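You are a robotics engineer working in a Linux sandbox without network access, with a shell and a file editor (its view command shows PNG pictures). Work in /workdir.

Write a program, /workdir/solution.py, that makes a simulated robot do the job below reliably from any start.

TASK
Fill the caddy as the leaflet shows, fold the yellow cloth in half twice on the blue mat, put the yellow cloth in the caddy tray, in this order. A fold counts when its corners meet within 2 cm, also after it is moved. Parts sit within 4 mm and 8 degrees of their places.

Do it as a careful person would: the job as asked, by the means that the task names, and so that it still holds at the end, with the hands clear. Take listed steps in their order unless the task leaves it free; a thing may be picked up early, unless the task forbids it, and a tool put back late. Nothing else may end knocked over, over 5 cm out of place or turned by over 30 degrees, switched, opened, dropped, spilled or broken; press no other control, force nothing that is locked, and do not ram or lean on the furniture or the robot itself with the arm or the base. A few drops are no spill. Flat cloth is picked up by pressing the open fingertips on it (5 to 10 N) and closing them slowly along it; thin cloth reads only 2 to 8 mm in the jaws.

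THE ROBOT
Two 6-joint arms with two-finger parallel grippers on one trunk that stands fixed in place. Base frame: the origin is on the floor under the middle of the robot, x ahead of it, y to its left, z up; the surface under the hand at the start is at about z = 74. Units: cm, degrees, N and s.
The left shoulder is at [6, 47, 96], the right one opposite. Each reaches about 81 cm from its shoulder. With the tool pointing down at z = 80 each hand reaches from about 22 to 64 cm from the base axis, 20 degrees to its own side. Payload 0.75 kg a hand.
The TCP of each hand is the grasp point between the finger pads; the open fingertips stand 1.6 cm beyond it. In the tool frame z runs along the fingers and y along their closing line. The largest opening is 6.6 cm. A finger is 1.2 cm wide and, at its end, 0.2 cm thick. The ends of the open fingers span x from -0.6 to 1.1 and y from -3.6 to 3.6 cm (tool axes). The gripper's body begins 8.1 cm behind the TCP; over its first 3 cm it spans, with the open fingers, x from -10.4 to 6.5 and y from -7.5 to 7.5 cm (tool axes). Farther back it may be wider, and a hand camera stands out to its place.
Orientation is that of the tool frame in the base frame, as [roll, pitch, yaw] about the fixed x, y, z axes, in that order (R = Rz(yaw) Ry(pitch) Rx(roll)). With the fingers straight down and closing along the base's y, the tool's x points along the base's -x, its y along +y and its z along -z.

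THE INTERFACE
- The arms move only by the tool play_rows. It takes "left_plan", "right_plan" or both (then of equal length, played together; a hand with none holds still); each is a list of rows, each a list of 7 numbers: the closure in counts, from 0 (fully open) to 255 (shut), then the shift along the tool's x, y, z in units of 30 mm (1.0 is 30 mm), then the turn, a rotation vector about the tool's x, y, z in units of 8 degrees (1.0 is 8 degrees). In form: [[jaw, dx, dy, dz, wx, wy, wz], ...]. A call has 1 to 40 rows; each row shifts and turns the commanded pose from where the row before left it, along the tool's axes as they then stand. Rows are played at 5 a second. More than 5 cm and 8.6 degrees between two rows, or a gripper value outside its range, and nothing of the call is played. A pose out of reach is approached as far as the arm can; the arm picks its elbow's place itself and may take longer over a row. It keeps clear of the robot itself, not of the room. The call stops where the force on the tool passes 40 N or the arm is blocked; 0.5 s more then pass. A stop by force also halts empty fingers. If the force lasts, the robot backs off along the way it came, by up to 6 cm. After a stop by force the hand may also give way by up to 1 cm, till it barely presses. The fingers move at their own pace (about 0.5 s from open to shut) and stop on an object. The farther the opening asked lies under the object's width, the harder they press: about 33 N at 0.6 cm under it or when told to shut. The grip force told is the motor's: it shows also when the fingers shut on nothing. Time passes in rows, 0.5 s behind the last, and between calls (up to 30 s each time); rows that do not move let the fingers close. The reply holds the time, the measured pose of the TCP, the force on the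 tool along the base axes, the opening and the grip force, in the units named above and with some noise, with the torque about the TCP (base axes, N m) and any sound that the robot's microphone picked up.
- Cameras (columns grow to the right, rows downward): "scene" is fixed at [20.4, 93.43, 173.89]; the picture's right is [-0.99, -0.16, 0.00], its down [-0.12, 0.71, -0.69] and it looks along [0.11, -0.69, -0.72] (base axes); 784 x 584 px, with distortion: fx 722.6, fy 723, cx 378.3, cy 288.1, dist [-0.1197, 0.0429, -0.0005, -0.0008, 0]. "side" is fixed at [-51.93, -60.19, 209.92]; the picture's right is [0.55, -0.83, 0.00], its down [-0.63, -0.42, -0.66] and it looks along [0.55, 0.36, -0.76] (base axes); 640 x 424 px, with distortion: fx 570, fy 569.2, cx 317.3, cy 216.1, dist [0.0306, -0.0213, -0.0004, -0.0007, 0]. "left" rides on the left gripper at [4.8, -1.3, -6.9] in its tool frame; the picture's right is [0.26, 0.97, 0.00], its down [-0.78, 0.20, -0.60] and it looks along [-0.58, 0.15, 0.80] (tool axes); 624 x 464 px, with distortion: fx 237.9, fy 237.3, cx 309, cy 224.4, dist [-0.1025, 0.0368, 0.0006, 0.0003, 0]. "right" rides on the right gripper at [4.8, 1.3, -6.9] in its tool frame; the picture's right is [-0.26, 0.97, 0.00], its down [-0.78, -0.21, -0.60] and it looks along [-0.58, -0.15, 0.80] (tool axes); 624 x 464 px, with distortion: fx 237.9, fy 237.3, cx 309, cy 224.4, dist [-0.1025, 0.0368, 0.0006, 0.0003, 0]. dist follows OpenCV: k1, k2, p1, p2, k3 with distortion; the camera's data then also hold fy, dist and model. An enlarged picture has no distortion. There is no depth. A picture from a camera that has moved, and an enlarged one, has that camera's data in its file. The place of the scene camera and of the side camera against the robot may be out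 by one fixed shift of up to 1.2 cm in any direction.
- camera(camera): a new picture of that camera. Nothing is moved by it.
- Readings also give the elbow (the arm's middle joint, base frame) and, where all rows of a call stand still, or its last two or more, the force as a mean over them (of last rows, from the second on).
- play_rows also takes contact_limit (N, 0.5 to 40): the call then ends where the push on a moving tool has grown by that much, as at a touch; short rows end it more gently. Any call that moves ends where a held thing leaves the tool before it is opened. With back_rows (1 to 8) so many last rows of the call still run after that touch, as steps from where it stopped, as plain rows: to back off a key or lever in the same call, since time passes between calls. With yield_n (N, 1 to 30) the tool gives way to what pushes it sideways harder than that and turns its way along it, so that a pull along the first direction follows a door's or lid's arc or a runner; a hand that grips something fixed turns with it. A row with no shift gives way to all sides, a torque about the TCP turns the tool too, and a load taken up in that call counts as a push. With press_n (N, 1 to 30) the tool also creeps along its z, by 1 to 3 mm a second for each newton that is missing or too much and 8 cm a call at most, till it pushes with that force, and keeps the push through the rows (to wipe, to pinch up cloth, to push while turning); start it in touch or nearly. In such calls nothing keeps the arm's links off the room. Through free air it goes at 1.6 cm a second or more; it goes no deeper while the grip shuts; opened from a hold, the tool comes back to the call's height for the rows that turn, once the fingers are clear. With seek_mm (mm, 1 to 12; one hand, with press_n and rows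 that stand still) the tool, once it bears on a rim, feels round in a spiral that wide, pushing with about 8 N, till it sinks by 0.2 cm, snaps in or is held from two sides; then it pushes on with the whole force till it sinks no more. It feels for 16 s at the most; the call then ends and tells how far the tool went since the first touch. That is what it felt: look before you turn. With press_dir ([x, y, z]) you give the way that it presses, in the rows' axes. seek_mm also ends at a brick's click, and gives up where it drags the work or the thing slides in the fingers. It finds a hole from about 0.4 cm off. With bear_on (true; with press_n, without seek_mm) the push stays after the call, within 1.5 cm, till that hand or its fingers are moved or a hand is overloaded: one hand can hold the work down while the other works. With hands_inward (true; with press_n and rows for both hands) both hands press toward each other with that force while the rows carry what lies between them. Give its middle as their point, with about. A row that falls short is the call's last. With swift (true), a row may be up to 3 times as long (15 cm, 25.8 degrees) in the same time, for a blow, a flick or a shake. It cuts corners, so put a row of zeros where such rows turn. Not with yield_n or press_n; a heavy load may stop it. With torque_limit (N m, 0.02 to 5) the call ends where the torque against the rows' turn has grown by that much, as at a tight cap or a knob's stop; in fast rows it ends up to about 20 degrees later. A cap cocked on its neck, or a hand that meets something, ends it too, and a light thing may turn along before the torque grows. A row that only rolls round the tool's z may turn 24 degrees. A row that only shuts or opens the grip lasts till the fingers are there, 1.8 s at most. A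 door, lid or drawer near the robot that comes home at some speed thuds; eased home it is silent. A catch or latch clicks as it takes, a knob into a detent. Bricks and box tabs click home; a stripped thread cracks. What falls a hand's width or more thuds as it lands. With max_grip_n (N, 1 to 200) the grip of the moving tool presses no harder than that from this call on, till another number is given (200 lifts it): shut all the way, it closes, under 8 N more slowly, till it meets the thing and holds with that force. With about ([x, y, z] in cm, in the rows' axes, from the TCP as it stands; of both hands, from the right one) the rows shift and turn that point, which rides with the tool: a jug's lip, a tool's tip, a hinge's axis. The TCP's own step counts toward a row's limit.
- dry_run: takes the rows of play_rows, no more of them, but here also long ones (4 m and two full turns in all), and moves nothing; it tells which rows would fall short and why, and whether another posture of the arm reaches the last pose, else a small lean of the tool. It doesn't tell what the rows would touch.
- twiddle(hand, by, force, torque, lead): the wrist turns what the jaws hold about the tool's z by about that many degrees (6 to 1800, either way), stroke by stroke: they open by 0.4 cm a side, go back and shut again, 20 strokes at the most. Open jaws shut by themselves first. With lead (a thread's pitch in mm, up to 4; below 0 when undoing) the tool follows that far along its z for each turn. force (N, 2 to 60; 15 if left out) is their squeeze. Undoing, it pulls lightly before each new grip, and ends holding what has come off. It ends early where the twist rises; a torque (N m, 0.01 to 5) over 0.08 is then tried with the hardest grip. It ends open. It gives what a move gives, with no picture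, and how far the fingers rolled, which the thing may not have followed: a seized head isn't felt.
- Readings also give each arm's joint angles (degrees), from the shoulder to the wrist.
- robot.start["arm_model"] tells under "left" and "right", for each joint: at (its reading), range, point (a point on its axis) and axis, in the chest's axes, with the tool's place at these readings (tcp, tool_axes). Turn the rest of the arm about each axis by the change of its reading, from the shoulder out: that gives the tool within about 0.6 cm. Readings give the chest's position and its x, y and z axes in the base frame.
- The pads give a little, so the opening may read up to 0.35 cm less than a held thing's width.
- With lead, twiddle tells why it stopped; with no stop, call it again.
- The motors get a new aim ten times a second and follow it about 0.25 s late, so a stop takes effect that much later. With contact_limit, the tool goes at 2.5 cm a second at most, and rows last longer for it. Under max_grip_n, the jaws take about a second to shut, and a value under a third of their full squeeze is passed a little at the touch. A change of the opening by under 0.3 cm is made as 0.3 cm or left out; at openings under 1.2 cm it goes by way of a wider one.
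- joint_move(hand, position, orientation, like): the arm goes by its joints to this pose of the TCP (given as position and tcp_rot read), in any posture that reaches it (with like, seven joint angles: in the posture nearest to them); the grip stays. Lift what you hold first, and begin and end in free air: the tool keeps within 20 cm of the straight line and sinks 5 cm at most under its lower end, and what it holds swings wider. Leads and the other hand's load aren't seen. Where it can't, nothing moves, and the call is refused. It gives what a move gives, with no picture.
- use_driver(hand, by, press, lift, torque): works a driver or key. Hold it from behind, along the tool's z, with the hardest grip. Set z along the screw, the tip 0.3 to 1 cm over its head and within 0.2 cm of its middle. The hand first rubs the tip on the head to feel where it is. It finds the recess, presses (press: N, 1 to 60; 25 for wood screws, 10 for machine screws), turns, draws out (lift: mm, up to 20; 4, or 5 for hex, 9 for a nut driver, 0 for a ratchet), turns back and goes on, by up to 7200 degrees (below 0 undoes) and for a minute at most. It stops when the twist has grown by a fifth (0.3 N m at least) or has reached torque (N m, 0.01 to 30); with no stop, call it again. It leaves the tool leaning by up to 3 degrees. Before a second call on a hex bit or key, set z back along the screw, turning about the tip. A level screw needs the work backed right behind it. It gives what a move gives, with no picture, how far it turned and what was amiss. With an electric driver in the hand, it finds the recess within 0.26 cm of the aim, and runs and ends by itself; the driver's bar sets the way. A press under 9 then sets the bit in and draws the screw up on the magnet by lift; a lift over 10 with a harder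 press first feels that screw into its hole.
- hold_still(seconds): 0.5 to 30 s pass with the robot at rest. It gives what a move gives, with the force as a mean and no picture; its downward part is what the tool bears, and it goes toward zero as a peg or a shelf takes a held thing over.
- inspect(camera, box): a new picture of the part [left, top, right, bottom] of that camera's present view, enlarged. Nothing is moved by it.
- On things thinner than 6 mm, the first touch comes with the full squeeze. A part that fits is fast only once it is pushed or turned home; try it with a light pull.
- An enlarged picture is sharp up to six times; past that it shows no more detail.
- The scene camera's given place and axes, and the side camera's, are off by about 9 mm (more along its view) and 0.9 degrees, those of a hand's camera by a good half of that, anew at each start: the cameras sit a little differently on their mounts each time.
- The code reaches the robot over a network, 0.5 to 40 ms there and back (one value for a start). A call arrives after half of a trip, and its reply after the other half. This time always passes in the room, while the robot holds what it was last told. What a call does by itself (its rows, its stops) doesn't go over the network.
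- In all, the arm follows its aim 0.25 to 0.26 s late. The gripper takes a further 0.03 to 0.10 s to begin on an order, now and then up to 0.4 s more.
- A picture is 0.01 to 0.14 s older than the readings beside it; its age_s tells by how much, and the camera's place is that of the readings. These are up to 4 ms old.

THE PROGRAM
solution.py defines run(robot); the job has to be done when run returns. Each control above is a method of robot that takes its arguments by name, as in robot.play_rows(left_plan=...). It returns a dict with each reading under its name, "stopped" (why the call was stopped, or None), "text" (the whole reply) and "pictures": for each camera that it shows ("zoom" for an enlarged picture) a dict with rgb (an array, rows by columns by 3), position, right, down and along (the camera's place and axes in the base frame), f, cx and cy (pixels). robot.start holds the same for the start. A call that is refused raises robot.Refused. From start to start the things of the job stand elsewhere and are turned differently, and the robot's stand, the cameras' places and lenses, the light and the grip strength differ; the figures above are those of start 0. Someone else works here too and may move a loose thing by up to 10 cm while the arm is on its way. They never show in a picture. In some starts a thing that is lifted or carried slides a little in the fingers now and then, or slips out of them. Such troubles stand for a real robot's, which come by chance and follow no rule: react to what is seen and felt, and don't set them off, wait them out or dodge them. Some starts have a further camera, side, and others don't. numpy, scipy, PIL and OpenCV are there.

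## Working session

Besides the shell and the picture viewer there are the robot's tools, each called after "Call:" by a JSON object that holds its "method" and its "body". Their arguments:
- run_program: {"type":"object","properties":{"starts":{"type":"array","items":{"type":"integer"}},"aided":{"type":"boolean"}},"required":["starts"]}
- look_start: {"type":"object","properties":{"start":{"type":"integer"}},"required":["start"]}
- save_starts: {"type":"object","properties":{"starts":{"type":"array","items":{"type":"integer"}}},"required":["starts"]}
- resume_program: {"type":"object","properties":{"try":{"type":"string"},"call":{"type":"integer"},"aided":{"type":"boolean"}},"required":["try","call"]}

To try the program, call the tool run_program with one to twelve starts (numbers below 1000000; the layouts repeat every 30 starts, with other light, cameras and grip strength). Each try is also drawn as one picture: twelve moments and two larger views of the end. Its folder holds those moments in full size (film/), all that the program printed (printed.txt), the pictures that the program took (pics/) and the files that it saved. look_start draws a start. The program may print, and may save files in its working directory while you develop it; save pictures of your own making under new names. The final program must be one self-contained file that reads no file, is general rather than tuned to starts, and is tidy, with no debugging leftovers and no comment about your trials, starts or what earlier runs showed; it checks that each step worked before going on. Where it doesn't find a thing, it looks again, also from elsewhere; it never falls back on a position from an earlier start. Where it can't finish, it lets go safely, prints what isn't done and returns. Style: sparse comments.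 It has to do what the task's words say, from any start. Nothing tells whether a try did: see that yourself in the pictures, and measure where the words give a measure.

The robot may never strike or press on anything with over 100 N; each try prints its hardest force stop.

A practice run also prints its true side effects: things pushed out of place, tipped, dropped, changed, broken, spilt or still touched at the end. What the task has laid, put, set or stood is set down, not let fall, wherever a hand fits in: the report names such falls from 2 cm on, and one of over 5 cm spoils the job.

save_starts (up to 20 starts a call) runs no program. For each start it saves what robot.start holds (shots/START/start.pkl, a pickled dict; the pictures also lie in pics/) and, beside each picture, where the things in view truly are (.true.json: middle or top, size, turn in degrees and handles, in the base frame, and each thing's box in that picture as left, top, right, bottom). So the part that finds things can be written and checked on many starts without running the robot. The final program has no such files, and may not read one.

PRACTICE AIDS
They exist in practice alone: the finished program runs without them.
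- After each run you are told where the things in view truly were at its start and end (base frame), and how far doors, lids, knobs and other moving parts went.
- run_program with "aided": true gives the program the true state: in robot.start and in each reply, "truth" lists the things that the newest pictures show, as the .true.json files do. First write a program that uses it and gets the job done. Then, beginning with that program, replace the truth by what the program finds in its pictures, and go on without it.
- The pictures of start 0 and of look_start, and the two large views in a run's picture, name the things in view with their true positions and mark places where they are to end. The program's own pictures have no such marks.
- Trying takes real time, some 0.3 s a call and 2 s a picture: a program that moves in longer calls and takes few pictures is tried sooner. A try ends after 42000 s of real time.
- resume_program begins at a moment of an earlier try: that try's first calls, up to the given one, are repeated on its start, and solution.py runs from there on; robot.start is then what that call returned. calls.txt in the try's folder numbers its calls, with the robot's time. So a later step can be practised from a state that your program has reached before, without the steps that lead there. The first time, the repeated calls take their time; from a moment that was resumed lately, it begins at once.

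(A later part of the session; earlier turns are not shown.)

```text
truly, parts that move: white spares box right front ear turns from 90 (shut) to 0 (open) degrees: -0 at the start, -0 to -0 on the way, -0 at the end; white spares box right side turns from 90 (shut) to 0 (open) degrees: 0 at the start, 0 to 0 on the way, 0 at the end; white spares box right back ear turns from 90 (shut) to 0 (open) degrees: 0 at the start, 0 to 0 on the way, 0 at the end; white spares box right lid wing turns from 90 (shut) to 0 (open) degrees: 0 at the start, 0 to 0 on the way, 0 at the end; white spares box front wall turns from 90 (shut) to 0 (open) degrees: -0 at the start, -0 to -0 on the way, -0 at the end; white spares box wall top turns from 90 (shut) to 0 (open) degrees: -0 at the start, -0 to -0 on the way, -0 at the end; white spares box inner wall turns from 90 (shut) to 0 (open) degrees: 0 at the start, 0 to 0 on the way, 0 at the end
Starting over with the cloth: the second fold is not even.
Done: the caddy is filled and the folded cloth lies in its tray.

start 217: the program ran to its end; ended at 3254 s after 1773 calls; force stops 3, the hardest at 57 N; side effects: none; picture: runs/146_start217/film.png
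truly, at the start (base frame, cm): air duster middle [34.0, -14.0, 79.9], turned -58.0 degrees; putty pot middle [36.6, -29.4, 76.8], turned -135.0 degrees; screen spray middle [39.1, -37.9, 79.3], turned 152.0 degrees; swab tube middle [52.3, -32.7, 78.0], turned -28.0 degrees; keyboard brush middle [37.3, -21.6, 77.8], turned -156.0 degrees; yellow cloth middle [47.0, 25.1, 76.0], its own corners [[37.2, 23.8, 75.2], [43.2, 21.0, 74.3], [56.1, 19.1, 74.3], [46.5, 38.0, 74.4]], 23% lying open; blue mat top [42.7, 18.0, 74.2], turned -77.0 degrees; caddy tray top [52.8, -15.6, 74.4], turned -77.0 degrees; caddy middle [55.7, -14.9, 75.5], turned -77.0 degrees
truly, at the end (base frame, cm): air duster middle [62.2, -5.7, 80.3], turned -62.0 degrees; putty pot middle [63.3, -11.0, 77.2], turned -63.0 degrees; screen spray middle [64.4, -15.6, 79.7], turned -142.0 degrees; swab tube middle [65.4, -19.9, 78.4], turned 43.0 degrees; keyboard brush middle [66.3, -23.5, 78.2], turned -103.0 degrees; yellow cloth middle [50.9, -17.8, 75.1], its own corners [[45.8, -9.3, 74.9], [45.1, -10.3, 74.5], [45.9, -9.5, 75.2], [45.8, -9.4, 75.1]], 25% lying open; blue mat top [42.7, 18.0, 74.2], turned -77.0 degrees; caddy tray top [51.1, -17.2, 74.4], turned -76.0 degrees; fan carton middle [29.5, 49.3, 75.2], turned -70.0 degrees; white spares box right front ear middle [23.0, 56.6, 74.1], turned to -0.0 degrees (shut 90.0, open 0.0); white spares box right side middle [32.5, 58.9, 74.1], turned to 0.0 degrees (shut 90.0, open 0.0); paste carton middle [41.1, 52.5, 75.1], turned 7.0 degrees; white spares box right back ear middle [41.7, 61.1, 74.1], turned to 0.0 degrees (shut 90.0, open 0.0); white spares box front wall middle [20.3, 68.6, 74.1], turned to -0.0 degrees (shut 90.0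, open 0.0); white spares box wall top middle [17.9, 68.1, 74.1], turned to -0.0 degrees (shut 90.0, open 0.0); white spares box middle [29.6, 70.9, 74.1], turned -77.0 degrees
truly, parts that move: white spares box right front ear turns from 90 (shut) to 0 (open) degrees: -0 at the start, -0 to -0 on the way, -0 at the end; white spares box right side turns from 90 (shut) to 0 (open) degrees: 0 at the start, 0 to 0 on the way, 0 at the end; white spares box right lid wing turns from 90 (shut) to 0 (open) degrees: 0 at the start, 0 to 0 on the way, 0 at the end; white spares box front wall turns from 90 (shut) to 0 (open) degrees: -0 at the start, -0 to -0 on the way, -0 at the end; white spares box wall top turns from 90 (shut) to 0 (open) degrees: -0 at the start, -0 to -0 on the way, -0 at the end; white spares box inner wall turns from 90 (shut) to 0 (open) degrees: 0 at the start, 0 to 0 on the way, 0 at the end; white spares box back wall turns from 90 (shut) to 0 (open) degrees: -0 at the start, -0 to -0 on the way, -0 at the end; white spares box right back ear turns from 90 (shut) to 0 (open) degrees: 0 at the start, 0 to 0 on the way, 0 at the end
Starting over with the cloth: the left hand does not get hold of a corner.
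Starting over with the cloth: its corners do not meet.
Starting over with the cloth: the cloth could not be picked up.
Starting over with the cloth: the second fold is not even.
Starting over with the cloth: the cloth does not hang open.
Starting over with the cloth: the cloth does not hang open.
Done: the caddy is filled and the folded cloth lies in its tray.

start 219: the program ran to its end; ended at 4511 s after 2312 calls; force stops 4, the hardest at 40 N; side effects: none; picture: runs/146_start219/film.png
truly, at the start (base frame, cm): air duster middle [24.9, -11.7, 79.9], turned -30.0 degrees; putty pot middle [37.7, -28.2, 76.8], turned -150.0 degrees; screen spray middle [25.3, -19.0, 79.3], turned 174.0 degrees; swab tube middle [27.1, -1.4, 78.0], turned 94.0 degrees; keyboard brush middle [20.4, -18.9, 77.8], turned 150.0 degrees; yellow cloth middle [53.4, 17.8, 76.1], its own corners [[43.5, 21.0, 75.0], [48.2, 17.5, 74.3], [55.8, 6.9, 74.3], [60.3, 29.4, 74.3]], 29% lying open; blue mat top [46.0, 22.9, 74.2], turned -98.0 degrees; caddy tray top [43.0, -12.0, 74.4], turned -98.0 degrees; caddy middle [46.0, -12.5, 75.5], turned -98.0 degrees
truly, at the end (base frame, cm): air duster middle [56.6, -6.3, 80.3], turned 54.0 degrees; putty pot middle [55.7, -11.7, 77.2], turned -125.0 degrees; screen spray middle [54.9, -16.4, 79.7], turned -141.0 degrees; swab tube middle [54.3, -20.6, 78.4], turned 105.0 degrees; keyboard brush middle [53.7, -24.3, 78.2], turned 22.0 degrees; yellow cloth middle [42.2, -12.9, 75.2], its own corners [[42.8, -2.5, 75.1], [42.5, -18.2, 78.3], [41.7, -2.8, 74.5], [42.4, -2.5, 74.5]], 24% lying open; blue mat top [46.0, 22.9, 74.2], turned -98.0 degrees; caddy tray top [42.0, -12.6, 74.4], turned -99.0 degrees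; fan carton middle [45.3, 56.8, 75.2], turned -91.0 degrees; blue staff t-shirt middle [33.6, -72.0, 76.4], its own corners (two of the hem, then the upper outer ends) [[33.6, -49.0, 74.2], [39.2, -67.3, 74.1], [39.5, -87.7, 74.1], [42.5, -57.4, 74.8]], the middle of its top edge [40.9, -86.9, 74.2], 25% lying open; white spares box right front ear middle [41.9, 66.1, 74.1], turned to -0.0 degrees (shut 90.0, open 0.0); white spares box right side middle [51.6, 64.7, 74.1], turned to 0.0 degrees (shut 90.0, open 0.0); paste carton middle [57.2, 55.6, 75.1], turned -14.0 degrees
truly, parts that move: white spares box right front ear turns from 90 (shut) to 0 (open) degrees: -0 at the start, -0 to -0 on the way, -0 at the end; white spares box right side turns from 90 (shut) to 0 (open) degrees: 0 at the start, 0 to 0 on the way, 0 at the end; white spares box right lid wing turns from 90 (shut) to 0 (open) degrees: 0 at the start, 0 to 0 on the way, 0 at the end; white spares box inner wall turns from 90 (shut) to 0 (open) degrees: 0 at the start, 0 to 0 on the way, 0 at the end; white spares box wall top turns from 90 (shut) to 0 (open) degrees: -0 at the start, -0 to -0 on the way, -0 at the end; white spares box front wall turns from 90 (shut) to 0 (open) degrees: -0 at the start, -0 to -0 on the way, -0 at the end; white spares box right back ear turns from 90 (shut) to 0 (open) degrees: 0 at the start, 0 to 0 on the way, 0 at the end
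Starting over with the cloth: the right hand does not get hold of a corner.
Starting over with the cloth: a move was stopped.
Starting over with the cloth: its corners do not meet.
Starting over with the cloth: the right hand does not get hold of a corner.
Starting over with the cloth: the second fold is not even.
Starting over with the cloth: the second fold is not even.
Starting over with the cloth: the cloth does not hang open.
Starting over with the cloth: the second fold is not even.
Starting over with the cloth: the right hand does not get hold of a corner.
Starting over with the cloth: the right hand does not get hold of a corner.
Done: the caddy is filled and the folded cloth lies in its tray.

start 222: the program ran to its end; ended at 9619 s after 4939 calls; force stops 0; side effects: none; picture: runs/146_start222/film.png
truly, at the start (base frame, cm): air duster middle [40.7, -8.3, 79.9], turned -96.0 degrees; putty pot middle [39.6, -19.7, 76.8], turned -145.0 degrees; screen spray middle [46.5, -19.8, 79.3], turned -94.0 degrees; swab tube middle [37.3, -2.0, 78.0], turned -70.0 degrees; keyboard brush middle [49.3, -29.1, 77.8], turned 115.0 degrees; yellow cloth middle [55.2, 19.9, 76.4], its own corners [[45.2, 19.6, 75.2], [50.9, 16.1, 74.3], [63.8, 16.0, 74.4], [54.2, 28.5, 74.3]], 22% lying open; blue mat top [48.9, 23.2, 74.2], turned -77.0 degrees; caddy tray top [58.9, -10.4, 74.4], turned -77.0 degrees; caddy middle [61.8, -9.8, 75.5], turned -77.0 degrees
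truly, at the end (base frame, cm): air duster middle [68.6, 0.0, 80.3], turned -98.0 degrees; putty pot middle [69.9, -5.4, 77.2], turned -102.0 degrees; screen spray middle [70.9, -10.1, 79.7], turned -52.0 degrees; swab tube middle [72.0, -14.2, 78.4], turned -30.0 degrees; keyboard brush middle [72.9, -18.0, 78.2], turned -103.0 degrees; yellow cloth middle [58.1, -12.8, 75.1], its own corners [[52.9, -4.4, 74.6], [53.5, -5.1, 75.6], [53.0, -4.2, 75.3], [52.9, -4.2, 75.2]], 26% lying open; caddy tray top [57.6, -11.6, 74.4], turned -77.0 degrees; fan carton middle [35.9, 54.5, 75.2], turned -70.0 degrees; white spares box right front ear middle [29.4, 61.9, 74.1], turned to -0.0 degrees (shut 90.0, open 0.0); white spares box right side middle [38.9, 64.2, 74.1], turned to 0.0 degrees (shut 90.0, open 0.0); paste carton middle [47.5, 57.8, 75.1], turned 7.0 degrees; white spares box wall top middle [24.4, 73.4, 74.1], turned to -0.0 degrees (shut 90.0, open 0.0); white spares box inner wall middle [22.0, 72.8, 74.1], turned to 0.0 degrees (shut 90.0, open 0.0); white spares box front wall middle [26.8, 74.0, 74.1], turned to -0.0 degrees (shut 90.0, open 0.0); white spares box middle [36.1, 76.2, 74.1], turned -77.0 degrees
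truly, parts that move: white spares box right front ear turns from 90 (shut) to 0 (open) degrees: -0 at the start, -0 to -0 on the way, -0 at the end; white spares box right side turns from 90 (shut) to 0 (open) degrees: 0 at the start, 0 to 0 on the way, 0 at the end; white spares box right back ear turns from 90 (shut) to 0 (open) degrees: 0 at the start, 0 to 0 on the way, 0 at the end; white spares box wall top turns from 90 (shut) to 0 (open) degrees: -0 at the start, -0 to -0 on the way, -0 at the end; white spares box inner wall turns from 90 (shut) to 0 (open) degrees: 0 at the start, 0 to 0 on the way, 0 at the end; white spares box front wall turns from 90 (shut) to 0 (open) degrees: -0 at the start, -0 to -0 on the way, -0 at the end; white spares box back wall turns from 90 (shut) to 0 (open) degrees: -0 at the start, -0 to -0 on the way, -0 at the end; white spares box right lid wing turns from 90 (shut) to 0 (open) degrees: 0 at the start, 0 to 0 on the way, 0 at the end
Starting over with the cloth: the second fold is not even.
Starting over with the cloth: the right hand does not get hold of a corner.
Starting over with the cloth: its corners do not meet.
Starting over with the cloth: the second fold is not even.
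Starting over with the cloth: the cloth does not hang open.
Starting over with the cloth: the cloth does not lie flat.
Starting over with the cloth: a hand does not get hold of the cloth.
Starting over with the cloth: its corners do not meet.
Starting over with the cloth: the second fold is not even.
Starting over with the cloth: a hand does not get hold of the cloth.
Starting over with the cloth: the right hand does not get hold of a corner.
Starting over with the cloth: its corners do not meet.
Done: the caddy is filled and the folded cloth lies in its tray.

start 226: the program ran to its end; ended at 5794 s after 3010 calls; force stops 0; side effects: none; picture: runs/146_start226/film.png
truly, at the start (base frame, cm): air duster middle [34.7, -5.8, 79.9], turned -115.0 degrees; putty pot middle [30.1, -14.2, 76.8], turned -37.0 degrees; screen spray middle [31.3, -31.3, 79.3], turned 94.0 degrees; swab tube middle [27.0, -2.7, 78.0], turned -136.0 degrees; keyboard brush middle [29.8, -24.7, 77.8], turned 47.0 degrees; yellow cloth middle [53.8, 13.6, 76.4], its own corners [[44.4, 10.9, 75.3], [49.2, 10.5, 74.3], [61.7, 7.8, 74.5], [48.8, 23.4, 77.7]], 25% lying open; blue mat top [51.0, 18.7, 74.2], turned -97.0 degrees; caddy tray top [48.6, -16.3, 74.4], turned -97.0 degrees; caddy middle [51.6, -16.7, 75.5], turned -97.0 degrees
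truly, at the end (base frame, cm): air duster middle [62.3, -10.8, 80.3], turned -138.0 degrees; putty pot middle [61.4, -16.2, 77.2], turned -49.0 degrees; screen spray middle [60.7, -21.0, 79.7], turned 97.0 degrees; swab tube middle [60.0, -25.2, 78.4], turned -120.0 degrees; keyboard brush middle [59.5, -29.0, 78.2], turned 82.0 degrees; yellow cloth middle [43.9, 6.4, 75.4], its own corners [[29.3, 7.2, 74.2], [48.5, -2.9, 74.2], [33.5, 10.5, 74.3], [44.8, 3.7, 74.6]], 23% lying open; blue mat top [51.0, 18.7, 74.2], turned -97.0 degrees; caddy tray top [47.7, -17.5, 74.4], turned -98.0 degrees; fan carton middle [49.8, 52.6, 75.2], turned -90.0 degrees; white spares box right front ear middle [46.2, 61.8, 74.1], turned to -0.0 degrees (shut 90.0, open 0.0); blue staff t-shirt middle [40.2, -76.4, 76.4], its own corners (two of the hem, then the upper outer ends) [[39.8, -53.4, 74.2], [45.6, -71.6, 74.1], [46.3, -92.0, 74.1], [48.8, -61.7, 74.8]], the middle of its top edge [47.7, -91.2, 74.2], 25% lying open; white spares box right side middle [55.9, 60.6, 74.1], turned to 0.0 degrees (shut 90.0, open 0.0); white spares box inner wall middle [43.1, 74.6, 74.1], turned to 0.0 degrees (shut 90.0, open 0.0); white spares box wall top middle [45.5, 74.3, 74.1], turned to -0.0 degrees (shut 90.0, open 0.0); paste carton middle [61.7, 51.6, 75.1], turned -13.0 degrees
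truly, parts that move: white spares box right front ear turns from 90 (shut) to 0 (open) degrees: -0 at the start, -0 to -0 on the way, -0 at the end; white spares box right side turns from 90 (shut) to 0 (open) degrees: 0 at the start, 0 to 0 on the way, 0 at the end; white spares box right back ear turns from 90 (shut) to 0 (open) degrees: 0 at the start, 0 to 0 on the way, 0 at the end; white spares box right lid wing turns from 90 (shut) to 0 (open) degrees: 0 at the start, 0 to 0 on the way, 0 at the end; white spares box inner wall turns from 90 (shut) to 0 (open) degrees: 0 at the start, 0 to 0 on the way, 0 at the end; white spares box wall top turns from 90 (shut) to 0 (open) degrees: -0 at the start, -0 to -0 on the way, -0 at the end; white spares box front wall turns from 90 (shut) to 0 (open) degrees: -0 at the start, -0 to -0 on the way, -0 at the end
Starting over with the cloth: the right hand does not get hold of a corner.
Starting over with the cloth: the right hand does not get hold of a corner.
Starting over with the cloth: the right hand does not get hold of a corner.
Starting over with the cloth: its corners do not meet.
Starting over with the cloth: the right hand does not get hold of a corner.
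Starting over with the cloth: the right hand does not get hold of a corner.
Starting over with the cloth: the hands do not both hold the cloth.
Starting over with the cloth: the right hand does not get hold of a corner.
Starting over with the cloth: the right hand does not get hold of a corner.
Starting over with the cloth: its corners do not meet.
Starting over with the cloth: its corners do not meet.
Starting over with the cloth: the second fold is not even.
Starting over with the cloth: the right hand does not get hold of a corner.
Starting over with the cloth: the left hand does not hold the cloth.
Not done: folding the cloth and putting it in the tray (the cloth could not be folded well enough).

start 239: the program ran to its end; ended at 6462 s after 3391 calls; force stops 0; side effects: none; picture: runs/146_start239/film.png
truly, at the start (base frame, cm): air duster middle [28.9, -9.0, 79.9], turned -76.0 degrees; putty pot middle [31.5, -18.4, 76.8], turned 123.0 degrees; screen spray middle [34.2, -28.0, 79.3], turned -165.0 degrees; swab tube middle [24.1, -13.1, 78.0], turned -136.0 degrees; keyboard brush middle [42.9, -28.9, 77.8], turned -133.0 degrees; yellow cloth middle [41.2, 26.8, 76.4], its own corners [[31.8, 26.5, 74.4], [37.7, 25.1, 74.3], [49.1, 18.6, 74.3], [37.8, 37.9, 74.3]], 20% lying open; blue mat top [35.2, 23.2, 74.2], turned -77.0 degrees; caddy tray top [45.3, -10.4, 74.4], turned -77.0 degrees; caddy middle [48.2, -9.7, 75.5], turned -77.0 degrees; leaflet middle [73.4, 13.4, 87.3], turned -68.0 degrees
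truly, at the end (base frame, cm): air duster middle [55.8, 0.0, 80.3], turned -33.0 degrees; putty pot middle [56.9, -5.2, 77.2], turned 162.0 degrees; screen spray middle [58.0, -10.0, 79.7], turned -115.0 degrees; swab tube middle [58.8, -14.1, 78.4], turned 137.0 degrees; keyboard brush middle [59.7, -17.9, 78.2], turned -69.0 degrees; yellow cloth middle [37.7, 20.7, 74.6], its own corners [[50.9, 5.1, 74.3], [23.8, 10.1, 74.4], [25.9, 34.6, 74.3], [51.9, 34.4, 74.2]], 87% lying open; blue mat top [35.2, 23.2, 74.2], turned -77.0 degrees; caddy tray top [44.5, -11.1, 74.4], turned -78.0 degrees; fan carton middle [22.0, 54.5, 75.2], turned -70.0 degrees; paste carton middle [33.6, 57.7, 75.1], turned 7.0 degrees; white spares box right side middle [25.0, 64.1, 74.1], turned to 0.0 degrees (shut 90.0, open 0.0); white spares box right back ear middle [34.2, 66.3, 74.1], turned to 0.0 degrees (shut 90.0, open 0.0); white spares box right front ear middle [15.5, 61.8, 74.1], turned to -0.0 degrees (shut 90.0, open 0.0); white spares box right lid wing middle [43.2, 69.5, 74.1], turned to 0.0 degrees (shut 90.0, open 0.0); white spares box middle [22.1, 76.1, 74.1], turned -77.0 degrees; white spares box back wall middle [31.5, 78.3, 74.1], turned to -0.0 degrees (shut 90.0, open 0.0)
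truly, parts that move: white spares box right side turns from 90 (shut) to 0 (open) degrees: 0 at the start, 0 to 0 on the way, 0 at the end; white spares box right front ear turns from 90 (shut) to 0 (open) degrees: -0 at the start, -0 to -0 on the way, -0 at the end; white spares box right back ear turns from 90 (shut) to 0 (open) degrees: 0 at the start, 0 to 0 on the way, 0 at the end; white spares box front wall turns from 90 (shut) to 0 (open) degrees: -0 at the start, -0 to -0 on the way, -0 at the end; white spares box right lid wing turns from 90 (shut) to 0 (open) degrees: 0 at the start, 0 to 0 on the way, 0 at the end; white spares box back wall turns from 90 (shut) to 0 (open) degrees: -0 at the start, -0 to -0 on the way, -0 at the end
Starting over with the cloth: the left hand does not get hold of a corner.
Starting over with the cloth: the right hand does not get hold of a corner.
Starting over with the cloth: the right hand does not get hold of a corner.
Starting over with the cloth: the right hand does not hold the cloth.
Starting over with the cloth: the right hand does not hold the cloth.
Starting over with the cloth: the second fold is not even.
Starting over with the cloth: the right hand does not reach the overhang.
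Starting over with the cloth: the right hand does not get hold of a corner.
Starting over with the cloth: the second fold is not even.
Starting over with the cloth: its corners do not meet.
Starting over with the cloth: the right hand does not get hold of a corner.
Starting over with the cloth: the right hand does not get hold of a corner.
Starting over with the cloth: the right hand does not get hold of a corner.
Starting over with the cloth: the cloth does not lie flat.
Not done: folding the cloth and putting it in the tray (the cloth could not be folded well enough).
```

```bash
cd /workdir; ls runs/146_start219 runs/146_start219/pics | head -20; ls runs/146_start219/pics | wc -l; du -sh runs/146_*
```

```text
runs/146_start219:
calls.txt
film
film.png
pics
printed.txt
solution.py

runs/146_start219/pics:
000_left.json
000_left.png
000_right.json
000_right.png
000_scene.json
000_scene.png
000_side.json
000_side.png
003_left.json
003_left.png
006_left.json
1070
224M	runs/146_start200
106M	runs/146_start203
305M	runs/146_start205
371M	runs/146_start208
102M	runs/146_start210
265M	runs/146_start212
77M	runs/146_start215
181M	runs/146_start217
228M	runs/146_start219
472M	runs/146_start222
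250M	runs/146_start226
275M	runs/146_start239
```

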